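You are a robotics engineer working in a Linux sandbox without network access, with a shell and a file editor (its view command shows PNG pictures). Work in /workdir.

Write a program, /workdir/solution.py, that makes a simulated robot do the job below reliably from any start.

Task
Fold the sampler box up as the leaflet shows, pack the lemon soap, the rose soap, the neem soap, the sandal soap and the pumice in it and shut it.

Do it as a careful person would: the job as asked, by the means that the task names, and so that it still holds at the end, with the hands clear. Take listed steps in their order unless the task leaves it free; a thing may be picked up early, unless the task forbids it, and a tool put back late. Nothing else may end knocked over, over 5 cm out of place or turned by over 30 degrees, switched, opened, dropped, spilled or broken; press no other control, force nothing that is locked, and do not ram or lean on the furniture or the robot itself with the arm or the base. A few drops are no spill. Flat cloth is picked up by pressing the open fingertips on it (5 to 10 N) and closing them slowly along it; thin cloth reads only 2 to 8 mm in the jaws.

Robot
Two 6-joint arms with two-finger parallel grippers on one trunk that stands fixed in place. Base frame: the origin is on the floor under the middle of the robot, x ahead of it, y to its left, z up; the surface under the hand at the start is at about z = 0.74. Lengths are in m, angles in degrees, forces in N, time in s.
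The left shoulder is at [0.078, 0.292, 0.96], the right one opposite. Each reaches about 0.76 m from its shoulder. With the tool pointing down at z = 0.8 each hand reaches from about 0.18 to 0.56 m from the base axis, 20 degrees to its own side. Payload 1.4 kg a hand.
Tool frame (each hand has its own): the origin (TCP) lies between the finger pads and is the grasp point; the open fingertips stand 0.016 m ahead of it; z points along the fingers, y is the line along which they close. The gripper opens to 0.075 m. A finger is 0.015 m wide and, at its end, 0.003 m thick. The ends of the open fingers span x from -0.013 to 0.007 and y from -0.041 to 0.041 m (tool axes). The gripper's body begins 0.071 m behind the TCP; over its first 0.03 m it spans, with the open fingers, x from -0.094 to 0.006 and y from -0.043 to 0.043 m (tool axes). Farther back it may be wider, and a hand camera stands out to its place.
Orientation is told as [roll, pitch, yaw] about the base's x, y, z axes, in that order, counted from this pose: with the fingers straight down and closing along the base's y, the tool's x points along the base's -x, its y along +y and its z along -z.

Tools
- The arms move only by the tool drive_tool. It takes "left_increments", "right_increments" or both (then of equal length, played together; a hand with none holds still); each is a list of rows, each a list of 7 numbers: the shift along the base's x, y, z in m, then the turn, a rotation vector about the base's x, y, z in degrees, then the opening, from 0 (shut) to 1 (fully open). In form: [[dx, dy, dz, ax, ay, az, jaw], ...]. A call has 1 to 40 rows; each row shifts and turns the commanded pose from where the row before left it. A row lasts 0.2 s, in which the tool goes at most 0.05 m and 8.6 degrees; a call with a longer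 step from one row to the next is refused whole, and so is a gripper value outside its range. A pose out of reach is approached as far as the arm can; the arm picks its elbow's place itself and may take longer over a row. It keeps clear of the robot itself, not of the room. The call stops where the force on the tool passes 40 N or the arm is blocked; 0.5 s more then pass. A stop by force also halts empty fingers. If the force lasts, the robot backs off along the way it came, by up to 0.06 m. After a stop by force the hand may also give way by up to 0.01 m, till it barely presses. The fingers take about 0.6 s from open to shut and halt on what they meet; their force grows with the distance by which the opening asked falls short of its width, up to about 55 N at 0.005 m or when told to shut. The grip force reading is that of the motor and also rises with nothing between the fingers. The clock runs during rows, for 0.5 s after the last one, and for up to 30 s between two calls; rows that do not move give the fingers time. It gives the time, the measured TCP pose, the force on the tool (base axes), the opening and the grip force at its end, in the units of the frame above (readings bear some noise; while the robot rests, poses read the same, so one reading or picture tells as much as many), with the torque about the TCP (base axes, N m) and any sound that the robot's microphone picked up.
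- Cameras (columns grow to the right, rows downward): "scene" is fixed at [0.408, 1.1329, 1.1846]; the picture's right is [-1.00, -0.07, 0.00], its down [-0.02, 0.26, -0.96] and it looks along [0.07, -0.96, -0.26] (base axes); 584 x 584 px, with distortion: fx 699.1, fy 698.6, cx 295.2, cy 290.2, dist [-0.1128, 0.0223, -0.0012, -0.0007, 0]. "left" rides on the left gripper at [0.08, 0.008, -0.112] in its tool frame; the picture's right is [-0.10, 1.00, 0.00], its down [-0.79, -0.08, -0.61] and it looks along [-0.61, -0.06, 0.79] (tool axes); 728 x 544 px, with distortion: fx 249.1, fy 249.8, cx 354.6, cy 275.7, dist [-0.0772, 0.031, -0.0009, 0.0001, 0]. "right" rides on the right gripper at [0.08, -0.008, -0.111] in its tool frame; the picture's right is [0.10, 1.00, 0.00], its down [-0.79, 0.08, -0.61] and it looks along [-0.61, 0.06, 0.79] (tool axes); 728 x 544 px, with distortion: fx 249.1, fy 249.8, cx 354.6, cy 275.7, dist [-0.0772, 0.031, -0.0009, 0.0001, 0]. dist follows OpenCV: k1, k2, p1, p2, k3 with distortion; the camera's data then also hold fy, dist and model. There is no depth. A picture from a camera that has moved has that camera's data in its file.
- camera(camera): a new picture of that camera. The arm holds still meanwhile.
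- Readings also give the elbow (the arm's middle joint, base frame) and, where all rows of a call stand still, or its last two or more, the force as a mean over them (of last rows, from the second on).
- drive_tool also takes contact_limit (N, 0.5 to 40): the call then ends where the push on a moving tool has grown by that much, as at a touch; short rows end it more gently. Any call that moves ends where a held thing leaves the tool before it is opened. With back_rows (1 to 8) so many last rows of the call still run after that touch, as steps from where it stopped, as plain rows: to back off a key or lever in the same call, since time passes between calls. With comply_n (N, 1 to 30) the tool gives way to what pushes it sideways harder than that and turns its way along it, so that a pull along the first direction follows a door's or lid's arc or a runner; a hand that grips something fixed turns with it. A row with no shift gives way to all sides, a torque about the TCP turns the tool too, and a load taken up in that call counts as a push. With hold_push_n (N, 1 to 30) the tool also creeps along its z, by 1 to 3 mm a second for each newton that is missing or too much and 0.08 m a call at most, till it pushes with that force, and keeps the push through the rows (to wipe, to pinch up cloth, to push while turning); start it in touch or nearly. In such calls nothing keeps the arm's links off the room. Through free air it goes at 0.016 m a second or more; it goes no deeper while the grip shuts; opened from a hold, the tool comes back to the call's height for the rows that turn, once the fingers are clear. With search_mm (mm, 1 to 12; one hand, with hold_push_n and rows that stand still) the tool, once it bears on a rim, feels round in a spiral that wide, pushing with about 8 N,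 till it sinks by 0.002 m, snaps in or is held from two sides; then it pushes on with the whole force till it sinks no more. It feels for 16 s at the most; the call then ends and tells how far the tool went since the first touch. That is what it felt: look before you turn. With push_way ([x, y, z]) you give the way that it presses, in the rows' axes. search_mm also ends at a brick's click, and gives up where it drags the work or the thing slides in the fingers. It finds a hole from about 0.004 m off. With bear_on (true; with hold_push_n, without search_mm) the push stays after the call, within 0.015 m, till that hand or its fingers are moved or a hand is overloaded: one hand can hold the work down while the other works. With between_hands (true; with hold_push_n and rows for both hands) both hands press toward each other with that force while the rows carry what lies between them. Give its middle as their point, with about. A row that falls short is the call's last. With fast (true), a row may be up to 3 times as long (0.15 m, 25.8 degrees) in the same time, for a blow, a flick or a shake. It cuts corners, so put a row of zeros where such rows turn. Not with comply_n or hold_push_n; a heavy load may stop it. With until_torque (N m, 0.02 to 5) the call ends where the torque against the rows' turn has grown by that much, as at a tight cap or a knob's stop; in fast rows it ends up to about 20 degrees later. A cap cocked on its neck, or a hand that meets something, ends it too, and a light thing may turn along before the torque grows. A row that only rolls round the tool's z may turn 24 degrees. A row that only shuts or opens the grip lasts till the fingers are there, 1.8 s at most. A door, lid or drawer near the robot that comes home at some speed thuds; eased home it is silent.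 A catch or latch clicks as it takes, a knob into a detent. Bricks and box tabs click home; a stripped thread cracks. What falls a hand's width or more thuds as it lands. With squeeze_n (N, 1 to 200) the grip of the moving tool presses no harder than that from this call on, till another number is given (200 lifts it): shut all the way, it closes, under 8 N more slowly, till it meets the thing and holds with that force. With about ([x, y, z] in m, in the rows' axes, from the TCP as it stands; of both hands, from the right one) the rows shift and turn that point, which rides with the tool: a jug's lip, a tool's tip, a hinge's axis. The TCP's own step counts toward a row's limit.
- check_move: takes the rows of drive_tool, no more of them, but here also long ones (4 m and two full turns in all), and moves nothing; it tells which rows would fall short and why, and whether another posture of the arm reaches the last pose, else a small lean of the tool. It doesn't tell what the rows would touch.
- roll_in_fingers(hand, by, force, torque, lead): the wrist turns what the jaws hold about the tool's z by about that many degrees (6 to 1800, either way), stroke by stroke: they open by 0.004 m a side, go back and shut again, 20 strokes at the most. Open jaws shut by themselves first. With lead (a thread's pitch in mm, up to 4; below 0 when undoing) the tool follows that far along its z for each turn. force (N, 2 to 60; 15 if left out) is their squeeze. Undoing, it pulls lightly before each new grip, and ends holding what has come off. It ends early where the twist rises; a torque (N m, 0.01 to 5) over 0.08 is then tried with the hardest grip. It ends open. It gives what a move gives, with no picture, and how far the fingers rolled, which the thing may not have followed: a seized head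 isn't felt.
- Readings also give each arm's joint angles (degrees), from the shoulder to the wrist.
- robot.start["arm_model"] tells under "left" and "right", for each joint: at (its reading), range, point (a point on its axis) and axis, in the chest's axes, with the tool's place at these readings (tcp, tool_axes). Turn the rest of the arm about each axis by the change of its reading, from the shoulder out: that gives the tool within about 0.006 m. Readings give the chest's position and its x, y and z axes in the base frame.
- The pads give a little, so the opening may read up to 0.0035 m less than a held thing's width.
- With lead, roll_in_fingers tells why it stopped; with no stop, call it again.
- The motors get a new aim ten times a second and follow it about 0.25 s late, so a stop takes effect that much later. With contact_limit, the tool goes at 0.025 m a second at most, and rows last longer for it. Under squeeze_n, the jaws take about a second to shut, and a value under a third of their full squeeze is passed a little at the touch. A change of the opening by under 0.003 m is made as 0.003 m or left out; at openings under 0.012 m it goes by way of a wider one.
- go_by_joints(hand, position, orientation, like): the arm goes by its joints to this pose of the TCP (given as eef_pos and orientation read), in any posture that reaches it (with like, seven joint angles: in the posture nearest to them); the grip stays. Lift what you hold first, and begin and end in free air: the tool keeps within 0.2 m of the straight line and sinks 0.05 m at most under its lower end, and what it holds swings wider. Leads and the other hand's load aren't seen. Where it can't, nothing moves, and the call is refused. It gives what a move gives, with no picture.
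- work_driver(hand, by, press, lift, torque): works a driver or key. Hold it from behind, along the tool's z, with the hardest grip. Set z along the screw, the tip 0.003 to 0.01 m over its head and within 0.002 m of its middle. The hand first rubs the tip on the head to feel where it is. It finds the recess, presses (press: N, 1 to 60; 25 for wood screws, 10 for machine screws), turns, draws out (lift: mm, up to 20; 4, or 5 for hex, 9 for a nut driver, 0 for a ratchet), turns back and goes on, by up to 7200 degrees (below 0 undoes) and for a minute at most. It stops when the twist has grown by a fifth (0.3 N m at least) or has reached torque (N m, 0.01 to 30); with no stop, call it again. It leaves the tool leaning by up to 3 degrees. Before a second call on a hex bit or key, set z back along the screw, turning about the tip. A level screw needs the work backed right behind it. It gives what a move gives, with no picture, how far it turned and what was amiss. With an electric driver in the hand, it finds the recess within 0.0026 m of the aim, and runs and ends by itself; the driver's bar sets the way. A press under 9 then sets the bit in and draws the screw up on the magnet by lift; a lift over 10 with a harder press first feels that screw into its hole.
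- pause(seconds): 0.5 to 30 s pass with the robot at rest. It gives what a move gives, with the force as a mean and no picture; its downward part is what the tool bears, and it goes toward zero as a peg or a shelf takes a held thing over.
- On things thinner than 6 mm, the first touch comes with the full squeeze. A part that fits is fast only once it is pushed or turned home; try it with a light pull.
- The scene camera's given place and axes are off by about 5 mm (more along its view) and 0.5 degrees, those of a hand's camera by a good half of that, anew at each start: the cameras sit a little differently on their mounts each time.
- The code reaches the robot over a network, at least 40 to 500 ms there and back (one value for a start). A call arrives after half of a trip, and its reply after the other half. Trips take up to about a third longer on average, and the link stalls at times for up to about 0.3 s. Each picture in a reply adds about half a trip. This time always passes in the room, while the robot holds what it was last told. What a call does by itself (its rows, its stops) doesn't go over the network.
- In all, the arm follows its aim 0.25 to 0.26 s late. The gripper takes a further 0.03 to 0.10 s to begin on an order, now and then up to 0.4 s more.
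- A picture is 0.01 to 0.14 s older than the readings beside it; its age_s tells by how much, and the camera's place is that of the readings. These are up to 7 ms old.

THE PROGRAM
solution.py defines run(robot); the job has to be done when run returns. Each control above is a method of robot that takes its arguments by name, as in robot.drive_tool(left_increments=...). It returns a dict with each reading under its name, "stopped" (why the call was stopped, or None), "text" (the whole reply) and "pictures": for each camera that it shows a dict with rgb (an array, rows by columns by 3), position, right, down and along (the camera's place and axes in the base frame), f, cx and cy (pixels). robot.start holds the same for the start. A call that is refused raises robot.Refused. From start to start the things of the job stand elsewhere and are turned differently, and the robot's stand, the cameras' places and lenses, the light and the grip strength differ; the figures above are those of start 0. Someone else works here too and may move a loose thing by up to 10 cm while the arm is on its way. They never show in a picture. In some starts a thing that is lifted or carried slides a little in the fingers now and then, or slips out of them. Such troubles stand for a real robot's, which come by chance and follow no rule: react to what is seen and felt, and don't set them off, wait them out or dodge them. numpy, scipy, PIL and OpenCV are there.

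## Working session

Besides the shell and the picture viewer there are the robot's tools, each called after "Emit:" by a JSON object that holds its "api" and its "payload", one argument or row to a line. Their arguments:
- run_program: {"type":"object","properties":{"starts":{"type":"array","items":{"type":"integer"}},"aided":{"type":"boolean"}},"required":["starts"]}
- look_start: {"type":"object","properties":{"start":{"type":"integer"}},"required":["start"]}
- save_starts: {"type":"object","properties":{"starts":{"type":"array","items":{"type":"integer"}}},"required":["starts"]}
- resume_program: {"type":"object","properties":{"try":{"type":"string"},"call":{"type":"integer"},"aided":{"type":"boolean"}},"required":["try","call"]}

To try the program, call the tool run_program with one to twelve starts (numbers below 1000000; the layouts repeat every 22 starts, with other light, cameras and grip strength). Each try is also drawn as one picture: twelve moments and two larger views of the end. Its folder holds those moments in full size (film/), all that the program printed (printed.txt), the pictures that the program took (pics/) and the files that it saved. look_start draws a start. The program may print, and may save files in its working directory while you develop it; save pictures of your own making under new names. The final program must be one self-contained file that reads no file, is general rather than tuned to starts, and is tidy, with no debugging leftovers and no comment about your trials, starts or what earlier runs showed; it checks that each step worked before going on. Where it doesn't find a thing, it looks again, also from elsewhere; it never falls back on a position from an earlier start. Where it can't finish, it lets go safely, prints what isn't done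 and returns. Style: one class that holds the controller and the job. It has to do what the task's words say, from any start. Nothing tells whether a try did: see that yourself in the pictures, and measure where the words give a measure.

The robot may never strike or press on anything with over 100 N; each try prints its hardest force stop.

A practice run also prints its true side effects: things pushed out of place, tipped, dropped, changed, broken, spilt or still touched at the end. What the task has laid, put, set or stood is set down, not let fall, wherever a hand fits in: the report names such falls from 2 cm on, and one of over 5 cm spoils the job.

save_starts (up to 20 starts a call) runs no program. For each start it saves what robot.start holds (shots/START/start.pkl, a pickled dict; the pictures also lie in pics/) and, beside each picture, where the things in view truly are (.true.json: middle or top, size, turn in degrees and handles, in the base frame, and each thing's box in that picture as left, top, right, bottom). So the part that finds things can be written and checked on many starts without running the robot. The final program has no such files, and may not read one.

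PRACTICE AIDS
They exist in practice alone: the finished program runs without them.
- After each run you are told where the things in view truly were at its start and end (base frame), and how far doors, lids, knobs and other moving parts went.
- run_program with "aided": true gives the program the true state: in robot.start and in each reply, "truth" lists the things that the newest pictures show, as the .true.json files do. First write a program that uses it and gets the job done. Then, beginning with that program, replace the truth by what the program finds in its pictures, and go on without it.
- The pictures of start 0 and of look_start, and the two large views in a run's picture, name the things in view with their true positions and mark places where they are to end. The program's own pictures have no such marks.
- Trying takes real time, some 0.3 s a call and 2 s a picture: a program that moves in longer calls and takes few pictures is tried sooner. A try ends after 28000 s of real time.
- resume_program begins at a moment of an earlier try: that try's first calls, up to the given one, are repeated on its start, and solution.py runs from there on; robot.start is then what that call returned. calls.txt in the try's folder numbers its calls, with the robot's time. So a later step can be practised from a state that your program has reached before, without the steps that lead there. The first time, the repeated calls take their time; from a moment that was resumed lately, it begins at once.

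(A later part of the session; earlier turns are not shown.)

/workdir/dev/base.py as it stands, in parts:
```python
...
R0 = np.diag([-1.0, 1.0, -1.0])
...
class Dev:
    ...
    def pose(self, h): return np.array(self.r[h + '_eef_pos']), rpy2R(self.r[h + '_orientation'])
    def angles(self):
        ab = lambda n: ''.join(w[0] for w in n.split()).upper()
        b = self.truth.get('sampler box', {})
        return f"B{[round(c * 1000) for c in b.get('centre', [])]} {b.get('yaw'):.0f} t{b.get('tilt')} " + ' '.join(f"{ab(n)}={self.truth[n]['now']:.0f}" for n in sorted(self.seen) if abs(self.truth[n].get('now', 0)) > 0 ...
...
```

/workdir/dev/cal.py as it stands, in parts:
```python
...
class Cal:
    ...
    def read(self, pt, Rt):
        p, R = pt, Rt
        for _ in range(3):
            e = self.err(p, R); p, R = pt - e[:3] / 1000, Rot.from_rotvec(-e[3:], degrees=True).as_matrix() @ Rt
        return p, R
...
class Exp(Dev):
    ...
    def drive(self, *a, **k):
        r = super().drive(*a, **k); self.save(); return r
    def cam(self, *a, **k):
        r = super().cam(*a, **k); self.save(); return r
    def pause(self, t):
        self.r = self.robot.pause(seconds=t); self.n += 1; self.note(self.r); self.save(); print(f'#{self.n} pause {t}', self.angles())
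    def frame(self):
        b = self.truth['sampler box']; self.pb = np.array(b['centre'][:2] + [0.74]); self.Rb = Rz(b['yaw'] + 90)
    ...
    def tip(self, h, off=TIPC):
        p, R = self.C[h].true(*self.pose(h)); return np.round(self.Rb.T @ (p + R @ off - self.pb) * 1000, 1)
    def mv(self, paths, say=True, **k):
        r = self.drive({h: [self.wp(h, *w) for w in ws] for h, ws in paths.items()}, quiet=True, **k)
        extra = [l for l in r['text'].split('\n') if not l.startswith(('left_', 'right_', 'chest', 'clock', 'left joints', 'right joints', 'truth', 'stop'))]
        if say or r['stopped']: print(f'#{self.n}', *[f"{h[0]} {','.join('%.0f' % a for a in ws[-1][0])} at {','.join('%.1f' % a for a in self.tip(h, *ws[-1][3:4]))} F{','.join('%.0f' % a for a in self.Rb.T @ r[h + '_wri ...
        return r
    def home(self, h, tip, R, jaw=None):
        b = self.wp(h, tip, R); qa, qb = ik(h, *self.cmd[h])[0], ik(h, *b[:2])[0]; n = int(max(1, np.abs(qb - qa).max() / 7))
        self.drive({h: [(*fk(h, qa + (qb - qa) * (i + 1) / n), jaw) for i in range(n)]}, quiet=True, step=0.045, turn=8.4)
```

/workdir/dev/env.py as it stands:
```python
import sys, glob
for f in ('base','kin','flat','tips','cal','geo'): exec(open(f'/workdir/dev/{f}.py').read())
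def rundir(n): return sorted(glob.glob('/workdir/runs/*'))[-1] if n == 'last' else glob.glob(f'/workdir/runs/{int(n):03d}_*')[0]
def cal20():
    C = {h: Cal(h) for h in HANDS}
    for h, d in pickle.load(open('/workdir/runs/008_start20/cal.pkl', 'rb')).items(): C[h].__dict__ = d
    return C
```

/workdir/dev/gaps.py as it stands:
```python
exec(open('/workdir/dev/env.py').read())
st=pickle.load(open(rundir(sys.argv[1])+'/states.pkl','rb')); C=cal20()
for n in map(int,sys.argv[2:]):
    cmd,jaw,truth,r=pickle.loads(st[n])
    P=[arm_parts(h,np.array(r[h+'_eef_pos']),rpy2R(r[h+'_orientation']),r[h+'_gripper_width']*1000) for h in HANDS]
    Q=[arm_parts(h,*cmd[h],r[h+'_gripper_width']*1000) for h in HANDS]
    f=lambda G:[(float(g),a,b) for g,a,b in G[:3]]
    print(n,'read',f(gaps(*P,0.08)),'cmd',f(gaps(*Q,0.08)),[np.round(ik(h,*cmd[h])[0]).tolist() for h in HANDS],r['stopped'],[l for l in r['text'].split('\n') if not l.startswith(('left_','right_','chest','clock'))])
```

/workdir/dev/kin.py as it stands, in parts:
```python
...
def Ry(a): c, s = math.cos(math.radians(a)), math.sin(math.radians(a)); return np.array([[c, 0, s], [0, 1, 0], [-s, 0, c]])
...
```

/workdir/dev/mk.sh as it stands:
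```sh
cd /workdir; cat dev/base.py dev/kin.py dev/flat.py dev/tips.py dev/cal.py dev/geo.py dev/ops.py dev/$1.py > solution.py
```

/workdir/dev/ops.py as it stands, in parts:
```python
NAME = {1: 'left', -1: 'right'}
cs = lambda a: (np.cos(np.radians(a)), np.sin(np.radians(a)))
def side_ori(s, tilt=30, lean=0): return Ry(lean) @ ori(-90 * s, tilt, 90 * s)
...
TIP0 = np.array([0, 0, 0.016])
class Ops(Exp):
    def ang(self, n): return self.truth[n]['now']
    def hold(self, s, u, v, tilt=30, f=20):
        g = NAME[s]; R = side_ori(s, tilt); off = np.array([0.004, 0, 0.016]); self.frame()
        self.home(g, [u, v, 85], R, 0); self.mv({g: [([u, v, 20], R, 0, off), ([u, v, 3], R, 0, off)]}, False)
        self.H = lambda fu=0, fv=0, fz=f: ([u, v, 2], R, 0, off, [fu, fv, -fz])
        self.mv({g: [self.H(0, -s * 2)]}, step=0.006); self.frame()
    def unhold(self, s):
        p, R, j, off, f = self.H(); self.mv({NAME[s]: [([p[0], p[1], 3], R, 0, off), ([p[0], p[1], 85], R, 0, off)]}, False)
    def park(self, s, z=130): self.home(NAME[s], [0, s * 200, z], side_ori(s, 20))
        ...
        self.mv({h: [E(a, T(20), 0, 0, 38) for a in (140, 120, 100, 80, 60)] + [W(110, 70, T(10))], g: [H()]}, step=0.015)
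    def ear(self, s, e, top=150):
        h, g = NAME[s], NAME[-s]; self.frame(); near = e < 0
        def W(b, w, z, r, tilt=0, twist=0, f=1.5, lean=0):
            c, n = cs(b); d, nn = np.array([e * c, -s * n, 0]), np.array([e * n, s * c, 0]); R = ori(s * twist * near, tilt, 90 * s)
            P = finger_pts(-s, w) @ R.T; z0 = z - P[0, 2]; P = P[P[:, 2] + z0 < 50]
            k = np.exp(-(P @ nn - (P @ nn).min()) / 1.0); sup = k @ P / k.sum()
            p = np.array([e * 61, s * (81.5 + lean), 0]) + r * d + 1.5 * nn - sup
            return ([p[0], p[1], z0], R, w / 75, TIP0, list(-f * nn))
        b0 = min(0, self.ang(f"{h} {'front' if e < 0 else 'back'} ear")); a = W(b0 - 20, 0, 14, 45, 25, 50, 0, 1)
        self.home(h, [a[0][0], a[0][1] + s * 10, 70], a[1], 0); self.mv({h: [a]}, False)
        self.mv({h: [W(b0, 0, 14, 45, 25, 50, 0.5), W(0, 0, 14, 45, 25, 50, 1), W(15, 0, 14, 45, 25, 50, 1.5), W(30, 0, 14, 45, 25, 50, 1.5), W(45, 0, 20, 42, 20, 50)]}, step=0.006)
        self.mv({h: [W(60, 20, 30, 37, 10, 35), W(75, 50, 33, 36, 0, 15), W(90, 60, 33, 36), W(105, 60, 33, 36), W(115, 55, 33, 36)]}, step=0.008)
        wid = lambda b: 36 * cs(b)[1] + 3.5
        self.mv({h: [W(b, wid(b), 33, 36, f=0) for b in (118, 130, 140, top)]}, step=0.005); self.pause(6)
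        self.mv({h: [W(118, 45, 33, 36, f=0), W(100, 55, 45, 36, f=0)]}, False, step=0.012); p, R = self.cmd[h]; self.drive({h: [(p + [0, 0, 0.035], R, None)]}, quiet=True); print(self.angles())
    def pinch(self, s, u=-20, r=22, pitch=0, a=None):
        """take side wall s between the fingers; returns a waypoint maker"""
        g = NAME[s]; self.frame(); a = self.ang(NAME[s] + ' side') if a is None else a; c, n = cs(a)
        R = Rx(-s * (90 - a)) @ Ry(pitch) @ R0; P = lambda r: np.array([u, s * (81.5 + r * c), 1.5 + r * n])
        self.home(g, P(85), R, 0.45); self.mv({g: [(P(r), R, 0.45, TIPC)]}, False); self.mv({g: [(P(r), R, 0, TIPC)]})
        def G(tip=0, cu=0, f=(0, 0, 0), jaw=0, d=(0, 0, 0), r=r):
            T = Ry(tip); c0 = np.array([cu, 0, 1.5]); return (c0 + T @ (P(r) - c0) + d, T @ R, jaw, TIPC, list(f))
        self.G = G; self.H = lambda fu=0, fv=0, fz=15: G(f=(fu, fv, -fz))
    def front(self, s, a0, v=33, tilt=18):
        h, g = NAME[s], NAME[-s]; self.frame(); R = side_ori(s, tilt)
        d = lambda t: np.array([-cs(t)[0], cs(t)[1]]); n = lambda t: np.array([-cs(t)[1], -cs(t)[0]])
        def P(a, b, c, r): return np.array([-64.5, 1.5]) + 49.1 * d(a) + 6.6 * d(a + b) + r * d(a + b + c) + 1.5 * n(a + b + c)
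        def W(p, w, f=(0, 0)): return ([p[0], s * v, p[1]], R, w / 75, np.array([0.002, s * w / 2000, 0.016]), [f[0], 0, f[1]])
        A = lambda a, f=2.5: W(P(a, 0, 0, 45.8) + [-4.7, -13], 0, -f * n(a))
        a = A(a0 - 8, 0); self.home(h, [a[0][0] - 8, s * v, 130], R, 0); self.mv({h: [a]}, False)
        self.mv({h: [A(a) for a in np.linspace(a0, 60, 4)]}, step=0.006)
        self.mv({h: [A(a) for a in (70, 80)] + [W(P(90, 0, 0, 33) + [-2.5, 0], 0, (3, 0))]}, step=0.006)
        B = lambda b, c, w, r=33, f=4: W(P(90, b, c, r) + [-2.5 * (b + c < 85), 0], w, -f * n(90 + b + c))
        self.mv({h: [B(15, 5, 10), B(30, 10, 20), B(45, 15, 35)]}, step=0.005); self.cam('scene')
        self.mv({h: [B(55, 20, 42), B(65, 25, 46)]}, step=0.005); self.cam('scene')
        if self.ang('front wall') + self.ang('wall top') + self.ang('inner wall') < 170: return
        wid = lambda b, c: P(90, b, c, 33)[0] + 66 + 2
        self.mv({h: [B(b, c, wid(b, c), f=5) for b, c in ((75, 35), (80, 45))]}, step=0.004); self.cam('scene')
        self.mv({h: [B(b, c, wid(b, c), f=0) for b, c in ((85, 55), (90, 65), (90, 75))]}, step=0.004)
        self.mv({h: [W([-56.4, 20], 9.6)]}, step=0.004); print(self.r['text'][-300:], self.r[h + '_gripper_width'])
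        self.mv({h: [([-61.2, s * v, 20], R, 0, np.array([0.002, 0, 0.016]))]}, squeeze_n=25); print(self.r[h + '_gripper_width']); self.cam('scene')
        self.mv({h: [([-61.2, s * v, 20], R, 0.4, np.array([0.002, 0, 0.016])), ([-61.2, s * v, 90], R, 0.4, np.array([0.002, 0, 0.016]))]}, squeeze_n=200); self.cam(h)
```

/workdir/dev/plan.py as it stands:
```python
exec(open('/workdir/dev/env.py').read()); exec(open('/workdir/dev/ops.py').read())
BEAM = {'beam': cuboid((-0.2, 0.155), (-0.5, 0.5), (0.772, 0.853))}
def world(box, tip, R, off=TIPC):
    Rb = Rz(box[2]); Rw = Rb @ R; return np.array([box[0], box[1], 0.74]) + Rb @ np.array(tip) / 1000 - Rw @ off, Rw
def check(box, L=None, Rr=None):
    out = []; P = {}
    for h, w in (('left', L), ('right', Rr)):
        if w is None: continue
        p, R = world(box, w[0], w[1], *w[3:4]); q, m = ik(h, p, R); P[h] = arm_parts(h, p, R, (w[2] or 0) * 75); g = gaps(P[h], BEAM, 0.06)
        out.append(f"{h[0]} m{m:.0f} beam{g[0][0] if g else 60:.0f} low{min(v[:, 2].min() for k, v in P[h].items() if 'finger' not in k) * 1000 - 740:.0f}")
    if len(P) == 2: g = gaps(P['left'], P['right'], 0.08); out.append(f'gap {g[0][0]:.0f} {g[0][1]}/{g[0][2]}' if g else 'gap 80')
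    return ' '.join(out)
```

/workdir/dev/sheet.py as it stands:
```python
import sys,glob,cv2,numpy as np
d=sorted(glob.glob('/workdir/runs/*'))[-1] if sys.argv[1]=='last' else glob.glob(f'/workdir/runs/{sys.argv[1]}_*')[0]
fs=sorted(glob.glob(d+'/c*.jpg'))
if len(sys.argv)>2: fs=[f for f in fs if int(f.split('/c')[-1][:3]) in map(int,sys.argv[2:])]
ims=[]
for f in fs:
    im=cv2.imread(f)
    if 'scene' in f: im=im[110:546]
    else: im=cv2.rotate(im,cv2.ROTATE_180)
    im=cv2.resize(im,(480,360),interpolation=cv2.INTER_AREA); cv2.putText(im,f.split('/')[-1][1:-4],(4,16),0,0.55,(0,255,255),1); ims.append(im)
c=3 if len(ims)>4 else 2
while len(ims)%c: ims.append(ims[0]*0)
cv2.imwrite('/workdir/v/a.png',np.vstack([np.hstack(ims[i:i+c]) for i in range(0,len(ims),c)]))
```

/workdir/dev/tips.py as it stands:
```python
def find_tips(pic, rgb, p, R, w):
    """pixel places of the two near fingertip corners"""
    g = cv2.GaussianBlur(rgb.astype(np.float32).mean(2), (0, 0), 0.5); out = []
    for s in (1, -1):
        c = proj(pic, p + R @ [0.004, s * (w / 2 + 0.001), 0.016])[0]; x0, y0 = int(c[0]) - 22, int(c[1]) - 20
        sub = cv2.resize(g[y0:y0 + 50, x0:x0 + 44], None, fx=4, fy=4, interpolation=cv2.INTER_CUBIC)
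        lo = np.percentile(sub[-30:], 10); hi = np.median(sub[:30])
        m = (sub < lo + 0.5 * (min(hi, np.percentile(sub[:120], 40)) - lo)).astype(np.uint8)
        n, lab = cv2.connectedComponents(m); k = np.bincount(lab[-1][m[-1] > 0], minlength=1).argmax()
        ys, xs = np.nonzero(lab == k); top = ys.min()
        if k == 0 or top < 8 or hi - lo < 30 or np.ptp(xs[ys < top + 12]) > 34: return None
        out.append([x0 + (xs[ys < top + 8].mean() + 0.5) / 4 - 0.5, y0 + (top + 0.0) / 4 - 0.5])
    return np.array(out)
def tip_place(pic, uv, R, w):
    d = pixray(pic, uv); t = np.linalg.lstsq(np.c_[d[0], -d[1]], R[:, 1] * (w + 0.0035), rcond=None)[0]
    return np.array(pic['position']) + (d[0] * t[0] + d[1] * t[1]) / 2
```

View /workdir/v/a.png

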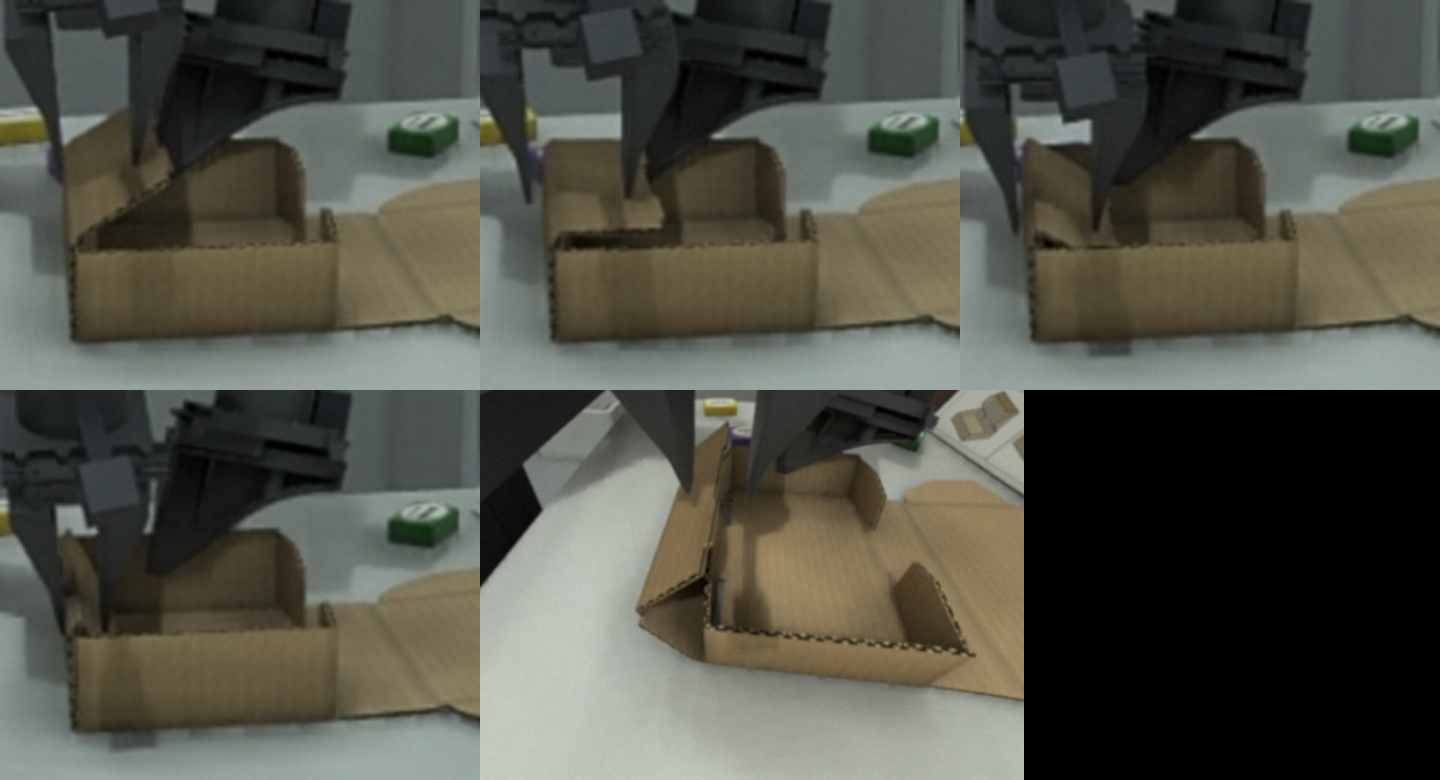

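```bash
cd /workdir; cat >> dev/ops.py <<'EOF'
    def nudge(self, s, u=-25, tilt=30):
        h = NAME[s]; self.frame(); R = side_ori(s, tilt); off = np.array([-0.008, 0, 0.016]); W = lambda v, z, f=0: ([u, s * v, z], R, 0, off, [0, -s * f, 0])
        self.home(h, [u, s * 105, 80], R, 0); self.mv({h: [W(102, 38), W(85, 38), W(80, 38, 2)]}, step=0.008); self.mv({h: [W(102, 38), W(102, 90)]})
EOF
sed -i "s/ self.cam('scene')$//; s/step=0.005);$/step=0.005)/; s/step=0.004);$/step=0.004)/; s/print(self.r\['text'\]\[-300:\], /print(/" dev/ops.py
cat > dev/e17.py <<'EOF'
def run(robot):
    D = Ops(robot, (27, 85)); p, R = D.cmd['left']
    D.drive({'left': [(*D.pose('left'), 0.45), (D.pose('left')[0] + [0, 0, 0.05], D.pose('left')[1], 0.45)]}, quiet=True)
    D.pinch(1, u=-10, pitch=0, a=92); D.mv({'left': [D.H()]})
    D.nudge(-1)
    D.front(-1, D.ang('front wall'))
EOF
sh dev/mk.sh e17; grep -n "def front" -A22 dev/ops.py | tail -14
```

```text
64-        self.mv({h: [A(a) for a in (70, 80)] + [W(P(90, 0, 0, 33) + [-2.5, 0], 0, (3, 0))]}, step=0.006)
65-        B = lambda b, c, w, r=33, f=4: W(P(90, b, c, r) + [-2.5 * (b + c < 85), 0], w, -f * n(90 + b + c))
66-        self.mv({h: [B(15, 5, 10), B(30, 10, 20), B(45, 15, 35)]}, step=0.005)
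67-        self.mv({h: [B(55, 20, 42), B(65, 25, 46)]}, step=0.005)
68-        if self.ang('front wall') + self.ang('wall top') + self.ang('inner wall') < 170: return
69-        wid = lambda b, c: P(90, b, c, 33)[0] + 66 + 2
70-        self.mv({h: [B(b, c, wid(b, c), f=5) for b, c in ((75, 35), (80, 45))]}, step=0.004)
71-        self.mv({h: [B(b, c, wid(b, c), f=0) for b, c in ((85, 55), (90, 65), (90, 75))]}, step=0.004)
72-        self.mv({h: [W([-56.4, 20], 9.6)]}, step=0.004); print(self.r[h + '_gripper_width'])
73-        self.mv({h: [([-61.2, s * v, 20], R, 0, np.array([0.002, 0, 0.016]))]}, squeeze_n=25); print(self.r[h + '_gripper_width']);
74-        self.mv({h: [([-61.2, s * v, 20], R, 0.4, np.array([0.002, 0, 0.016])), ([-61.2, s * v, 90], R, 0.4, np.array([0.002, 0, 0.016]))]}, squeeze_n=200); self.cam(h)
75-    def nudge(self, s, u=-25, tilt=30):
76-        h = NAME[s]; self.frame(); R = side_ori(s, tilt); off = np.array([-0.008, 0, 0.016]); W = lambda v, z, f=0: ([u, s * v, z], R, 0, off, [0, -s * f, 0])
77-        self.home(h, [u, s * 105, 80], R, 0); self.mv({h: [W(102, 38), W(85, 38), W(80, 38, 2)]}, step=0.008); self.mv({h: [W(102, 38), W(102, 90)]})
```

Emit:
{"api": "resume_program", "payload": {
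  "try": "027_start20",
  "call": 85,
  "aided": true
}}

```text
start 20: the program ran to its end; ended at 248 s after 14 calls; force stops 0; side effects: sampler inner is still touched; sampler left side is still touched; picture: runs/028_start20/film.png
truly, at the start (base frame, m): sampler box middle [0.349, -0.086, 0.741], turned -91.0 degrees; lemon soap middle [0.315, 0.197, 0.749], turned 10.0 degrees; sampler box inside top [0.35, -0.086, 0.743], turned -91.0 degrees; rose soap middle [0.394, -0.285, 0.749], turned 177.0 degrees; neem soap middle [0.589, 0.128, 0.749], turned 51.0 degrees; sandal soap middle [0.283, -0.295, 0.749], turned -59.0 degrees; pumice middle [0.36, 0.101, 0.749], turned -167.0 degrees; sampler box right side middle [0.347, -0.192, 0.741], turned to -0.0 degrees (shut 90.0, open 0.0); sampler box left front ear middle [0.26, 0.022, 0.741], turned to -0.0 degrees (shut 90.0, open 0.0); sampler box left side middle [0.35, 0.021, 0.741], turned to -0.0 degrees (shut 90.0, open 0.0); sampler box right front ear middle [0.257, -0.19, 0.741], turned to -0.0 degrees (shut 90.0, open 0.0); sampler box right back ear middle [0.436, -0.193, 0.741], turned to 0.0 degrees (shut 90.0, open 0.0); sampler box front wall middle [0.259, -0.084, 0.741], turned to -0.0 degrees (shut 90.0, open 0.0); sampler box back wall middle [0.438, -0.087, 0.741], turned to -0.0 degrees (shut 90.0, open 0.0); sampler box wall top middle [0.232, -0.084, 0.741], turned to -0.0 degrees (shut 90.0, open 0.0); sampler box inner wall middle [0.204, -0.083, 0.741], turned to 0.0 degrees (shut 90.0, open 0.0)
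truly, at the end (base frame, m): sampler box middle [0.39, -0.082, 0.742], turned -95.0 degrees; lemon soap middle [0.315, 0.197, 0.749], turned 10.0 degrees; sampler box inside top [0.392, -0.082, 0.743], turned -95.0 degrees; rose soap middle [0.394, -0.285, 0.749], turned 177.0 degrees; neem soap middle [0.589, 0.128, 0.749], turned 51.0 degrees; sandal soap middle [0.283, -0.295, 0.749], turned -59.0 degrees; pumice middle [0.36, 0.101, 0.749], turned -167.0 degrees; sampler box left side middle [0.397, -0.002, 0.766], turned to 91.9 degrees (shut 90.0, open 0.0); sampler box inner wall middle [0.329, -0.077, 0.821], turned to 5.8 degrees (shut 90.0, open 0.0); sampler box left front ear middle [0.333, -0.026, 0.765], turned to 89.6 degrees (shut 90.0, open 0.0); sampler box wall top middle [0.325, -0.077, 0.794], turned to 6.7 degrees (shut 90.0, open 0.0); sampler box right front ear middle [0.325, -0.133, 0.77], turned to 89.3 degrees (shut 90.0, open 0.0); sampler box left back ear middle [0.458, -0.034, 0.765], turned to 85.1 degrees (shut 90.0, open 0.0); sampler box front wall middle [0.325, -0.077, 0.766], turned to 88.1 degrees (shut 90.0, open 0.0); sampler box right side middle [0.384, -0.167, 0.766], turned to 82.4 degrees (shut 90.0, open 0.0); sampler box back wall middle [0.479, -0.089, 0.742], turned to 1.1 degrees (shut 90.0, open 0.0)
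truly, parts that move: sampler box right side turns from 90 (shut) to 0 (open) degrees: -0 at the start, -0 to 158.5 on the way, 82.4 at the end; sampler box left front ear turns from 90 (shut) to 0 (open) degrees: -0 at the start, -51.2 to 134.1 on the way, 89.6 at the end; sampler box left side turns from 90 (shut) to 0 (open) degrees: -0 at the start, -0 to 152.6 on the way, 91.9 at the end; sampler box right front ear turns from 90 (shut) to 0 (open) degrees: -0 at the start, -71 to 133 on the way, 89.3 at the end; sampler box right back ear turns from 90 (shut) to 0 (open) degrees: 0 at the start, -70.9 to 146.3 on the way, 85.5 at the end; sampler box front wall turns from 90 (shut) to 0 (open) degrees: -0 at the start, -0 to 88.1 on the way, 88.1 at the end; sampler box back wall turns from 90 (shut) to 0 (open) degrees: -0 at the start, -0.5 to 2.1 on the way, 1.1 at the end; sampler box wall top turns from 90 (shut) to 0 (open) degrees: -0 at the start, -0.5 to 7.2 on the way, 6.7 at the end
```

```bash
cd /workdir; cat $(ls -d runs/* | tail -1)/log.txt | cut -c1-200; python3 dev/sheet.py last
```

```text
#89 l -10,81,23 at -17.0,84.7,17.6 F0,-0,3   B[390, -83, 742] -95 t0 BW=1 FW=20 LBE=85 LFE=85 LS=91 RBE=86 RFE=77
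#90 l -10,81,23 at -17.0,85.3,14.8 F0,0,14   B[390, -83, 741] -95 t0 BW=1 FW=19 LBE=85 LFE=85 LS=91 RBE=86 RFE=77
#92 r -25,-80,38 at -26.4,-82.2,38.9 F-2,-5,3   B[390, -82, 741] -95 t0 BW=1 FW=11 LBE=85 LFE=86 LS=92 RBE=86 RFE=76 RS=90
#93 r -25,-102,90 at -26.0,-103.6,88.2 F0,-1,-1   B[390, -82, 741] -95 t0 BW=1 FW=18 LBE=85 LFE=86 LS=91 RBE=86 RFE=77 RS=88
#96 r -121,-33,76 at -118.5,-32.8,76.9 F-2,0,-1   B[390, -82, 742] -95 t0 BW=1 FW=56 IW=5 LBE=85 LFE=89 LS=92 RFE=82 RS=82 WT=6
#97 r -68,-33,90 at -79.6,-33.0,89.8 F-2,-1,0  right hand out of reach, approached as far as the arm can: row 9 (row 9: the arm would meet the other arm; short by 0.005 m and 0.0 degrees) B[390, -82, 
#98 r -35,-33,73 at -62.1,-33.0,90.1 F-2,-0,1  right hand out of reach, approached as far as the arm can: row 1 (row 1: the arm would meet the other arm; short by 0.004 m and 0.0 degrees) B[390, -82, 
#99 r -26,-33,55 at -56.5,-32.9,90.3 F-2,-1,0  right hand out of reach, approached as far as the arm can: row 1 (row 1: the arm would meet the other arm; short by 0.004 m and 0.0 degrees) B[390, -82, Traceback (most recent call last):
  File "/workdir/dev/sheet.py", line 13, in <module>
    cv2.imwrite('/workdir/v/a.png',np.vstack([np.hstack(ims[i:i+c]) for i in range(0,len(ims),c)]))
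                                   ~~~~~~~~~^^^^^^^^^^^^^^^^^^^^^^^^^^^^^^^^^^^^^^^^^^^^^^^^^^^^^^
    return _nx.concatenate(arrs, 0, dtype=dtype, casting=casting)
           ~~~~~~~~~~~~~~~^^^^^^^^^^^^^^^^^^^^^^^^^^^^^^^^^^^^^^^
ValueError: need at least one array to concatenate
```

```bash
cd /workdir; python3 dev/gaps.py last 96 97 98 99 | cut -c1-330; python3 dev/gaps.py 27 89 90 94 98 | cut -c1-250
```

```text
96 read [(24.5, 'cam', 'base-1'), (24.5, 'cam', 'finger-1_3'), (25.9, 'cam', 'body')] cmd [(20.7, 'cam', 'base-1'), (20.7, 'cam', 'finger-1_3'), (23.0, 'cam', 'base1')] [[41.0, 57.0, 69.0, 52.0, 91.0, 34.0], [41.0, 10.0, 129.0, 30.0, 79.0, -46.0]] None ["right joints allow a turn about the tool's z of: [170.0, -70.0]"]
97 read [(8.7, 'link4', 'j5'), (13.7, 'fore', 'j5'), (30.0, 'cam', 'base1')] cmd [(7.7, 'link4', 'j5'), (12.7, 'fore', 'j5'), (29.7, 'link4', 'body')] [[41.0, 57.0, 69.0, 52.0, 91.0, 34.0], [36.0, 14.0, 120.0, 37.0, 78.0, -50.0]] None ['right hand out of reach, approached as far as the arm can: row 9 (row 9: the arm would meet t
98 read [(8.7, 'link4', 'j5'), (13.7, 'fore', 'j5'), (30.1, 'cam', 'base1')] cmd [(7.7, 'link4', 'j5'), (12.7, 'fore', 'j5'), (29.7, 'link4', 'body')] [[41.0, 57.0, 69.0, 52.0, 91.0, 34.0], [36.0, 14.0, 120.0, 37.0, 78.0, -50.0]] None ['right hand out of reach, approached as far as the arm can: row 1 (row 1: the arm would meet t
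99 read [(8.9, 'link4', 'j5'), (13.9, 'fore', 'j5'), (30.7, 'link4', 'body')] cmd [(7.9, 'link4', 'j5'), (12.9, 'fore', 'j5'), (29.7, 'link4', 'body')] [[41.0, 57.0, 69.0, 52.0, 91.0, 34.0], [36.0, 14.0, 120.0, 37.0, 77.0, -51.0]] None ['right hand out of reach, approached as far as the arm can: row 1 (row 1: the arm would meet 
89 read [(49.4, 'link4', 'j5'), (54.4, 'fore', 'j5'), (57.6, 'body', 'body')] cmd [(44.9, 'link4', 'j5'), (49.9, 'fore', 'j5'), (59.4, 'cam', 'base1')] [[36.0, 61.0, 63.0, 56.0, 80.0, 27.0], [33.0, 17.0, 116.0, 38.0, 77.0, -56.0]] None ["right joints
90 read [(33.9, 'body', 'finger-1_3'), (34.1, 'body', 'base-1'), (39.4, 'body', 'body')] cmd [(37.2, 'link4', 'j5'), (42.2, 'fore', 'j5'), (42.4, 'body', 'finger-1_3')] [[36.0, 61.0, 63.0, 56.0, 80.0, 27.0], [31.0, 21.0, 114.0, 37.0, 76.0, -58.0]] No
94 read [(15.9, 'body', 'base-1'), (15.9, 'body', 'finger-1_3'), (17.0, 'body', 'body')] cmd [(21.9, 'body', 'base-1'), (21.9, 'body', 'finger-1_3'), (22.3, 'body', 'body')] [[36.0, 61.0, 63.0, 56.0, 80.0, 27.0], [31.0, 27.0, 117.0, 32.0, 74.0, -57.0
98 read [(15.4, 'body', 'body'), (19.7, 'body', 'base-1'), (19.7, 'body', 'finger-1_3')] cmd [(19.8, 'body', 'body'), (25.6, 'body', 'base-1'), (25.6, 'body', 'finger-1_3')] [[36.0, 61.0, 63.0, 56.0, 80.0, 27.0], [32.0, 27.0, 121.0, 25.0, 76.0, -56.0
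```

```bash
cd /workdir
python3 - <<'EOF'
exec(open('/workdir/dev/plan.py').read())
off = np.array([0.004, 0, 0.016])
for box in [(0.395,-0.083,-2),(0.40,0,0),(0.40,-0.15,-10),(0.40,-0.1,-31),(0.40,-0.12,13),(0.4,0.0,-17)]:
  print(box)
  for u,v,t,ln in ((30,35,35,0),(35,35,33,10)):
    L=([u,v,3],side_ori(1,t,ln),0,off); print('   ',check(box,L))
    for v,t in ((-30,15),(-40,22)):
        print('  ',u,ln,v,t,[check(box,L,([a,v,z],side_ori(-1,t),j)).split(' gap ')[1] for a,z,j in ((-65,90,0),(-45,55,0.6),(-50,35,0.5),(-61,15,0))])
EOF
```

```text
(0.395, -0.083, -2)
    l m57 beam60 low44
   30 0 -30 15 ['30 link4/j5', '0 body/base-1', '0 body/base-1', '5 body/body']
   30 0 -40 22 ['41 body/finger-1_3', '3 body/finger-1_3', '0 body/base-1', '5 body/body']
    l m37 beam60 low46
   35 10 -30 15 ['43 link4/j5', '13 body/base-1', '19 body/base-1', '28 body/body']
   35 10 -40 22 ['55 body/body', '16 body/finger-1_3', '20 body/base-1', '30 body/body']
(0.4, 0, 0)
    l m58 beam60 low44
   30 0 -30 15 ['26 link4/j5', '0 body/base-1', '0 body/base-1', '5 body/body']
   30 0 -40 22 ['41 body/finger-1_3', '3 body/finger-1_3', '0 body/base-1', '5 body/body']
    l m51 beam60 low46
   35 10 -30 15 ['37 link4/j5', '13 body/base-1', '19 body/base-1', '28 body/body']
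   35 10 -40 22 ['55 body/body', '16 body/finger-1_3', '20 body/base-1', '30 body/body']
(0.4, -0.15, -10)
    l m28 beam60 low44
   30 0 -30 15 ['29 link4/j5', '0 body/base-1', '0 body/base-1', '5 body/body']
   30 0 -40 22 ['41 body/finger-1_3', '3 body/finger-1_3', '0 body/base-1', '5 body/body']
    l m-41 beam60 low46
   35 10 -30 15 ['42 link4/j5', '13 body/base-1', '19 body/base-1', '28 body/body']
   35 10 -40 22 ['55 body/body', '16 body/finger-1_3', '20 body/base-1', '30 body/body']
(0.4, -0.1, -31)
    l m8 beam60 low44
   30 0 -30 15 ['13 fore/j5', '0 body/base-1', '0 body/base-1', '5 body/body']
   30 0 -40 22 ['41 body/finger-1_3', '3 body/finger-1_3', '0 body/base-1', '5 body/body']
    l m-111 beam60 low46
   35 10 -30 15 ['12 fore/j5', '7 link4/j5', '8 link4/j5', '12 link4/j5']
   35 10 -40 22 ['46 fore/j5', '16 body/finger-1_3', '20 body/base-1', '30 body/body']
(0.4, -0.12, 13)
    l m59 beam60 low44
   30 0 -30 15 ['34 body/finger-1_2', '0 body/base-1', '0 body/base-1', '5 body/body']
   30 0 -40 22 ['41 body/finger-1_3', '3 body/finger-1_3', '0 body/base-1', '5 body/body']
    l m45 beam60 low46
   35 10 -30 15 ['48 body/body', '13 body/base-1', '19 body/base-1', '28 body/body']
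   35 10 -40 22 ['55 body/body', '16 body/finger-1_3', '20 body/base-1', '30 body/body']
(0.4, 0.0, -17)
    l m42 beam60 low44
   30 0 -30 15 ['15 link4/j5', '0 body/base-1', '0 body/base-1', '5 body/body']
   30 0 -40 22 ['41 body/finger-1_3', '3 body/finger-1_3', '0 body/base-1', '5 body/body']
    l m29 beam60 low46
   35 10 -30 15 ['20 fore/j5', '13 body/base-1', '19 body/base-1', '28 body/body']
   35 10 -40 22 ['52 fore/j5', '16 body/finger-1_3', '20 body/base-1', '30 body/body']
```

```bash
cd /workdir; python3 - <<'EOF'
exec(open('/workdir/dev/plan.py').read())
for box in [(0.395,-0.083,-2),(0.40,0,0),(0.40,-0.15,-10),(0.40,-0.1,-31),(0.40,-0.12,13),(0.4,0.0,-17),(0.4,0.0,20)]:
  print(box)
  for u,pt in ((10,0),):
    L=([u,81.5,25],Ry(pt)@R0,0); print('   ',check(box,L))
    for v,t in ((-33,18),(-45,25)):
        print('  ',u,v,t,[check(box,L,([a,v,z],side_ori(-1,t,l),j)).split(' r ')[1].split(' low')[0]+check(box,L,([a,v,z],side_ori(-1,t,l),j)).split(' gap')[1][:3] for a,z,j,l in ((-155,30,0,0),(-120,75,0,-15),(-65,90,0,-25),(-50,73,0.3,-20),(-45,55,0.6,-5),(-50,35,0.5,0),(-61,15,0,0))])
EOF
```

```text
(0.395, -0.083, -2)
    l m27 beam60 low97
   10 -33 18 ['m32 beam40 38', 'm31 beam60 35', 'm33 beam60 32', 'm38 beam60 31', 'm51 beam60 22', 'm54 beam60 10', 'm50 beam60 19']
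   10 -45 25 ['m25 beam39 59', 'm24 beam60 61', 'm26 beam60 58', 'm32 beam60 56', 'm46 beam60 43', 'm48 beam60 32', 'm45 beam60 36']
(0.4, 0, 0)
    l m37 beam60 low97
   10 -33 18 ['m47 beam47 38', 'm45 beam60 35', 'm47 beam60 32', 'm52 beam60 31', 'm61 beam60 22', 'm60 beam60 10', 'm65 beam60 19']
   10 -45 25 ['m39 beam47 59', 'm37 beam60 61', 'm39 beam60 58', 'm44 beam60 56', 'm58 beam60 43', 'm60 beam60 32', 'm57 beam60 36']
(0.4, -0.15, -10)
    l m-67 beam60 low97
   10 -33 18 ['m26 beam38 38', 'm25 beam60 35', 'm27 beam60 32', 'm31 beam60 31', 'm45 beam60 22', 'm47 beam60 10', 'm43 beam60 19']
   10 -45 25 ['m19 beam33 59', 'm18 beam56 61', 'm21 beam60 58', 'm26 beam60 56', 'm40 beam60 43', 'm42 beam60 32', 'm38 beam60 36']
(0.4, -0.1, -31)
    l m-71 beam60 low97
   10 -33 18 ['m43 beam9 38', 'm45 beam42 31', 'm45 beam60 26', 'm46 beam60 22', 'm51 beam60 12', 'm51 beam60 8 ', 'm49 beam60 17']
   10 -45 25 ['m32 beam0 59', 'm35 beam24 61', 'm34 beam60 58', 'm35 beam60 56', 'm40 beam60 43', 'm41 beam60 32', 'm39 beam60 36']
(0.4, -0.12, 13)
    l m26 beam60 low97
   10 -33 18 ['m29 beam49 38', 'm26 beam60 35', 'm28 beam60 32', 'm35 beam60 31', 'm37 beam60 22', 'm37 beam60 10', 'm38 beam60 19']
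   10 -45 25 ['m28 beam57 59', 'm25 beam60 61', 'm28 beam60 58', 'm31 beam60 56', 'm31 beam60 43', 'm31 beam60 32', 'm31 beam60 36']
(0.4, 0.0, -17)
    l m32 beam60 low97
   10 -33 18 ['m56 beam30 38', 'm56 beam57 35', 'm57 beam60 32', 'm59 beam60 31', 'm64 beam60 22', 'm64 beam60 10', 'm65 beam60 19']
   10 -45 25 ['m44 beam21 59', 'm45 beam46 61', 'm46 beam60 58', 'm48 beam60 56', 'm55 beam60 43', 'm57 beam60 32', 'm54 beam60 36']
(0.4, 0.0, 20)
    l m43 beam60 low97
   10 -33 18 ['m44 beam52 38', 'm40 beam60 35', 'm43 beam60 32', 'm48 beam60 31', 'm46 beam60 22', 'm46 beam60 10', 'm47 beam60 19']
   10 -45 25 ['m41 beam60 59', 'm37 beam60 61', 'm40 beam60 58', 'm43 beam60 56', 'm42 beam60 43', 'm42 beam60 32', 'm42 beam60 36']
```

```bash
cd /workdir; python3 - <<'EOF'
s=open('/workdir/dev/ops.py').read()
i=s.index("    def front(self"); j=s.index("    def nudge(")
s=s[:i]+'''    def front(self, s, a0, v=42, tilt=23):
        h, g = NAME[s], NAME[-s]; self.frame()
        d = lambda t: np.array([-cs(t)[0], cs(t)[1]]); n = lambda t: np.array([-cs(t)[1], -cs(t)[0]])
        def P(a, b, c, r): return np.array([-64.5, 1.5]) + 49.1 * d(a) + 6.6 * d(a + b) + r * d(a + b + c) + 1.5 * n(a + b + c)
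        def W(p, w, f=(0, 0), lean=0): return ([p[0], s * v, p[1]], side_ori(s, tilt, lean), w / 75, np.array([0.003, s * w / 2000, 0.016]), [f[0], 0, f[1]])
        A = lambda a, f=2.5: W(P(a, 0, 0, 45.8) + [-4.7, -13], 0, -f * n(a), -max(0, min(10, (a - 30) / 2)))
        a = A(a0 - 8, 0); self.home(h, [a[0][0] - 8, s * v, 130], a[1], 0); self.mv({h: [a]}, False)
        self.mv({h: [A(a) for a in np.linspace(a0, 60, 4)]}, step=0.006)
        self.mv({h: [A(a) for a in (70, 80)] + [W(P(90, 0, 0, 33) + [-2.5, 0], 0, (3, 0), -20)]}, step=0.006)
        B = lambda b, c, w, lean=0, r=33, f=4: W(P(90, b, c, r) + [-2.5 * (b + c < 85), 0], w, -f * n(90 + b + c), lean)
        self.mv({h: [B(15, 5, 0, -20), B(30, 10, 0, -20), B(45, 15, 10, -15), B(55, 20, 25, -5), B(65, 25, 32)]}, step=0.005)
        for _ in range(3):
            self.mv({h: [W([-26, 52], 32, (0, -22))]}, step=0.004); self.mv({h: [W([-26, 55], 32, (0, -4), 3)]}, step=0.004)
        wid = lambda b, c: P(90, b, c, 33)[0] + 66 + 2
        self.mv({h: [W([-26, 55], 42, (0, -4), 5)] + [B(b, c, wid(b, c), f=5) for b, c in ((80, 30), (85, 40))]}, step=0.004)
        self.mv({h: [B(b, c, wid(b, c), f=0) for b, c in ((85, 55), (90, 65), (90, 75))]}, step=0.004)
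        off = np.array([0.003, 0, 0.016]); R = side_ori(s, tilt)
        self.mv({h: [([-61.2, s * v, 20], R, 0, off)]}, squeeze_n=30); print(self.r[h + '_gripper_width'], self.r['text'].split('\\n')[-1])
        self.mv({h: [([-61.2, s * v, 20], R, 0.4, off), ([-61.2, s * v, 90], R, 0.4, off)]}, squeeze_n=200); self.cam(h)
'''+s[j:]
open('/workdir/dev/ops.py','w').write(s)
EOF
cat > dev/e17.py <<'EOF'
def run(robot):
    D = Ops(robot, (27, 85))
    D.front(-1, D.ang('front wall'))
EOF
sh dev/mk.sh e17
```

```text
(no output)
```

Emit:
{"api": "resume_program", "payload": {
  "try": "027_start20",
  "call": 85,
  "aided": true
}}

```text
start 20: the program ran to its end; ended at 257 s after 16 calls; force stops 0; side effects: sampler left side is still touched; picture: runs/029_start20/film.png
truly, at the start (base frame, m): sampler box middle [0.349, -0.086, 0.741], turned -91.0 degrees; lemon soap middle [0.315, 0.197, 0.749], turned 10.0 degrees; sampler box inside top [0.35, -0.086, 0.743], turned -91.0 degrees; rose soap middle [0.394, -0.285, 0.749], turned 177.0 degrees; neem soap middle [0.589, 0.128, 0.749], turned 51.0 degrees; sandal soap middle [0.283, -0.295, 0.749], turned -59.0 degrees; pumice middle [0.36, 0.101, 0.749], turned -167.0 degrees; sampler box right side middle [0.347, -0.192, 0.741], turned to -0.0 degrees (shut 90.0, open 0.0); sampler box left front ear middle [0.26, 0.022, 0.741], turned to -0.0 degrees (shut 90.0, open 0.0); sampler box left side middle [0.35, 0.021, 0.741], turned to -0.0 degrees (shut 90.0, open 0.0); sampler box right front ear middle [0.257, -0.19, 0.741], turned to -0.0 degrees (shut 90.0, open 0.0); sampler box right back ear middle [0.436, -0.193, 0.741], turned to 0.0 degrees (shut 90.0, open 0.0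); sampler box front wall middle [0.259, -0.084, 0.741], turned to -0.0 degrees (shut 90.0, open 0.0); sampler box back wall middle [0.438, -0.087, 0.741], turned to -0.0 degrees (shut 90.0, open 0.0); sampler box wall top middle [0.232, -0.084, 0.741], turned to -0.0 degrees (shut 90.0, open 0.0); sampler box inner wall middle [0.204, -0.083, 0.741], turned to 0.0 degrees (shut 90.0, open 0.0)
truly, at the end (base frame, m): sampler box middle [0.394, -0.084, 0.742], turned -92.0 degrees; lemon soap middle [0.315, 0.197, 0.749], turned 10.0 degrees; sampler box inside top [0.396, -0.084, 0.743], turned -92.0 degrees; rose soap middle [0.394, -0.285, 0.749], turned 177.0 degrees; neem soap middle [0.589, 0.128, 0.749], turned 51.0 degrees; sandal soap middle [0.283, -0.295, 0.749], turned -59.0 degrees; pumice middle [0.36, 0.101, 0.749], turned -167.0 degrees; sampler box left side middle [0.397, 0.001, 0.766], turned to 81.6 degrees (shut 90.0, open 0.0); sampler box inner wall middle [0.315, -0.081, 0.803], turned to 60.6 degrees (shut 90.0, open 0.0); sampler box left front ear middle [0.33, -0.025, 0.77], turned to 80.8 degrees (shut 90.0, open 0.0); sampler box left back ear middle [0.46, -0.029, 0.77], turned to 85.1 degrees (shut 90.0, open 0.0); sampler box right front ear middle [0.327, -0.135, 0.768], turned to 84.3 degrees (shut 90.0, open 0.0); sampler box wall top middle [0.298, -0.08, 0.783], turned to 24.2 degrees (shut 90.0, open 0.0); sampler box front wall middle [0.314, -0.081, 0.761], turned to 51.7 degrees (shut 90.0, open 0.0); sampler box right side middle [0.39, -0.167, 0.766], turned to 86.1 degrees (shut 90.0, open 0.0); sampler box back wall middle [0.483, -0.088, 0.742], turned to 2.0 degrees (shut 90.0, open 0.0)
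truly, parts that move: sampler box right side turns from 90 (shut) to 0 (open) degrees: -0 at the start, -0 to 86.1 on the way, 86.1 at the end; sampler box left front ear turns from 90 (shut) to 0 (open) degrees: -0 at the start, -0 to 101.1 on the way, 80.8 at the end; sampler box left side turns from 90 (shut) to 0 (open) degrees: -0 at the start, -0 to 85.5 on the way, 81.6 at the end; sampler box right front ear turns from 90 (shut) to 0 (open) degrees: -0 at the start, -0 to 101.3 on the way, 84.3 at the end; sampler box right back ear turns from 90 (shut) to 0 (open) degrees: 0 at the start, 0 to 85.7 on the way, 85.7 at the end; sampler box front wall turns from 90 (shut) to 0 (open) degrees: -0 at the start, -0 to 91.8 on the way, 51.7 at the end; sampler box back wall turns from 90 (shut) to 0 (open) degrees: -0 at the start, -0 to 2.1 on the way, 2 at the end; sampler box wall top turns from 90 (shut) to 0 (open) degrees: -0 at the start, -0 to 48.3 on the way, 24.2 at the end
```

```bash
cd /workdir; cat $(ls -d runs/* | tail -1)/log.txt | cut -c1-200
```

```text
#88 r -121,-42,76 at -116.3,-40.5,78.9 F-3,0,-2   B[394, -85, 743] -93 t1 BW=2 FW=55 IW=5 LBE=85 LFE=82 LS=83 RFE=81 RS=80 WT=6
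#89 r -68,-42,90 at -65.7,-42.9,92.8 F-1,0,0   B[394, -85, 742] -93 t0 BW=2 FW=86 IW=5 LBE=85 LFE=89 LS=81 RFE=89 RS=80 WT=6
#90 r -26,-42,55 at -24.1,-42.6,57.3 F-2,-1,6   B[394, -85, 741] -93 t0 FW=92 IW=43 LBE=85 LFE=101 LS=81 RBE=86 RFE=101 RS=81 WT=44
#91 r -26,-42,52 at -28.3,-44.2,51.7 F1,-2,26   B[394, -85, 741] -93 t0 FW=92 IW=42 LBE=85 LFE=101 LS=82 RBE=86 RFE=101 RS=82 WT=46
#92 r -26,-42,55 at -24.1,-43.1,56.0 F-2,-1,3   B[394, -85, 741] -93 t0 FW=91 IW=43 LBE=85 LFE=100 LS=82 RBE=86 RFE=97 RS=82 WT=46
#93 r -26,-42,52 at -28.5,-43.9,51.6 F1,-2,26   B[394, -85, 741] -93 t0 FW=91 IW=41 LBE=85 LFE=101 LS=82 RBE=86 RFE=97 RS=82 WT=48
#94 r -26,-42,55 at -24.5,-42.5,56.6 F-1,0,3   B[394, -85, 741] -93 t0 FW=91 IW=42 LBE=85 LFE=100 LS=82 RBE=86 RFE=96 RS=82 WT=47
#95 r -26,-42,52 at -28.2,-43.9,52.7 F1,-2,26   B[394, -84, 741] -93 t0 FW=91 IW=41 LBE=85 LFE=101 LS=82 RBE=86 RFE=97 RS=82 WT=48
#96 r -26,-42,55 at -24.6,-42.6,55.7 F-2,0,3   B[394, -84, 741] -93 t0 FW=91 IW=43 LBE=85 LFE=100 LS=82 RBE=86 RFE=96 RS=82 WT=48
#97 r -30,-42,33 at -34.1,-41.9,35.5 F1,-1,9   B[394, -84, 741] -93 t0 FW=90 IW=99 LBE=85 LFE=91 LS=83 RBE=86 RFE=91 RS=83 WT=28
#98 r -48,-42,19 at -46.6,-41.5,27.7 F-5,-7,29   B[394, -84, 741] -92 t0 FW=89 IW=111 LBE=85 LFE=90 LS=84 RBE=86 RFE=90 RS=85 WT=32
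#99 r -61,-42,20 at -56.7,-40.3,28.6 F-3,-3,23   B[394, -84, 741] -92 t0 FW=89 IW=113 LBE=85 LFE=90 LS=86 RBE=86 RFE=90 RS=86 WT=38
0.0205 chest axes: [[1.0, 0.0, 0.0005], [0.0, 1.0, 0.0002], [-0.0005, -0.0002, 1.0]]
#100 r -61,-42,90 at -60.6,-42.1,90.5 F0,0,0   B[394, -84, 742] -92 t0 BW=2 FW=52 IW=61 LBE=85 LFE=81 LS=82 RFE=84 RS=86 WT=24
```

```bash
cd /workdir; python3 - <<'EOF'
s=open('/workdir/dev/ops.py').read()
i=s.index("        self.mv({h: [W(60, 20, 30, 37, 10, 35)"); j=s.index("    def pinch(")
s=s[:i]+'''        wid = lambda b, r=40: r * cs(b)[1] + 3
        self.mv({h: [W(60, 20, 30, 40, 10, 35), W(75, 44, 33, 40, 0, 15, 2.5), W(90, 46, 33, 40, f=3.5), W(105, wid(105), 33, 40, f=3.5), W(118, wid(118), 33, 40, f=3.5)]}, step=0.008)
        def Q(u, w, f=0): return ([e * u, s * (82.5 - w / 2), 33], R0, w / 75, TIP0, [-e * f, 0, 0])
        edge = 17 if near else 5
        self.mv({h: [Q(61 + edge - 26, wid(130), 3), Q(61 + edge - 30, wid(140), 3)]}, step=0.005)
        u = e * self.tip(h, TIP0)[0]; d = 61 + edge - u; w = 4 + d * np.tan(np.radians(180 - top)); print('   d', round(d, 1), 'w', round(w, 1))
        self.mv({h: [Q(61 + edge - 30, w, 3)]}, step=0.005); self.pause(6)
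        self.mv({h: [Q(61 + edge - 28, 28), Q(61 + edge - 20, 38), Q(61 + edge - 14, 50)]}, False, step=0.012); p, R = self.cmd[h]; self.drive({h: [(p + [0, 0, 0.045], R, None)]}, quiet=True); print(self.angles())
'''+s[j:]
s=s.replace("def ear(self, s, e, top=150)","def ear(self, s, e, top=152)")
s=s.replace("""        for _ in range(3):
            self.mv({h: [W([-26, 52], 32, (0, -22))]}, step=0.004); self.mv({h: [W([-26, 55], 32, (0, -4), 3)]}, step=0.004)""","""        self.mv({h: [W([-26, 52], 32, (0, -15))]}, step=0.004)""")
open('/workdir/dev/ops.py','w').write(s)
EOF
cat > dev/e18.py <<'EOF'
def run(robot):
    D = Ops(robot, (27, 37)); off = np.array([0.004, 0, 0.016]); D.H = lambda: ([0, -45, 2], side_ori(-1), 0, off, None)
    D.ear(1, -1); D.ear(1, 1); D.park(1); D.unhold(-1); D.park(-1); D.hold(1, 0, 45); D.ear(-1, -1); D.ear(-1, 1); D.park(-1); D.unhold(1); D.cam('scene')
    D.pinch(1, u=0, pitch=10, a=90); G = D.G
    D.mv({'left': [G(d=(55, 0, 1))]}, step=0.01)
    D.mv({'left': [G(-a, -64.5, (0, 0, -6), d=(55, 0, 0)) for a in range(5, 56, 5)]}, step=0.008)
    D.pause(5)
    D.mv({'left': [G(-a, -64.5, (0, 0, -3), d=(55, 0, 0)) for a in range(50, -1, -5)] + [G(f=(0, 0, -15), d=(55, 0, 0))]}, step=0.008)
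    D.front(-1, D.ang('front wall'))
EOF
sh dev/mk.sh e18
```

```text
(no output)
```

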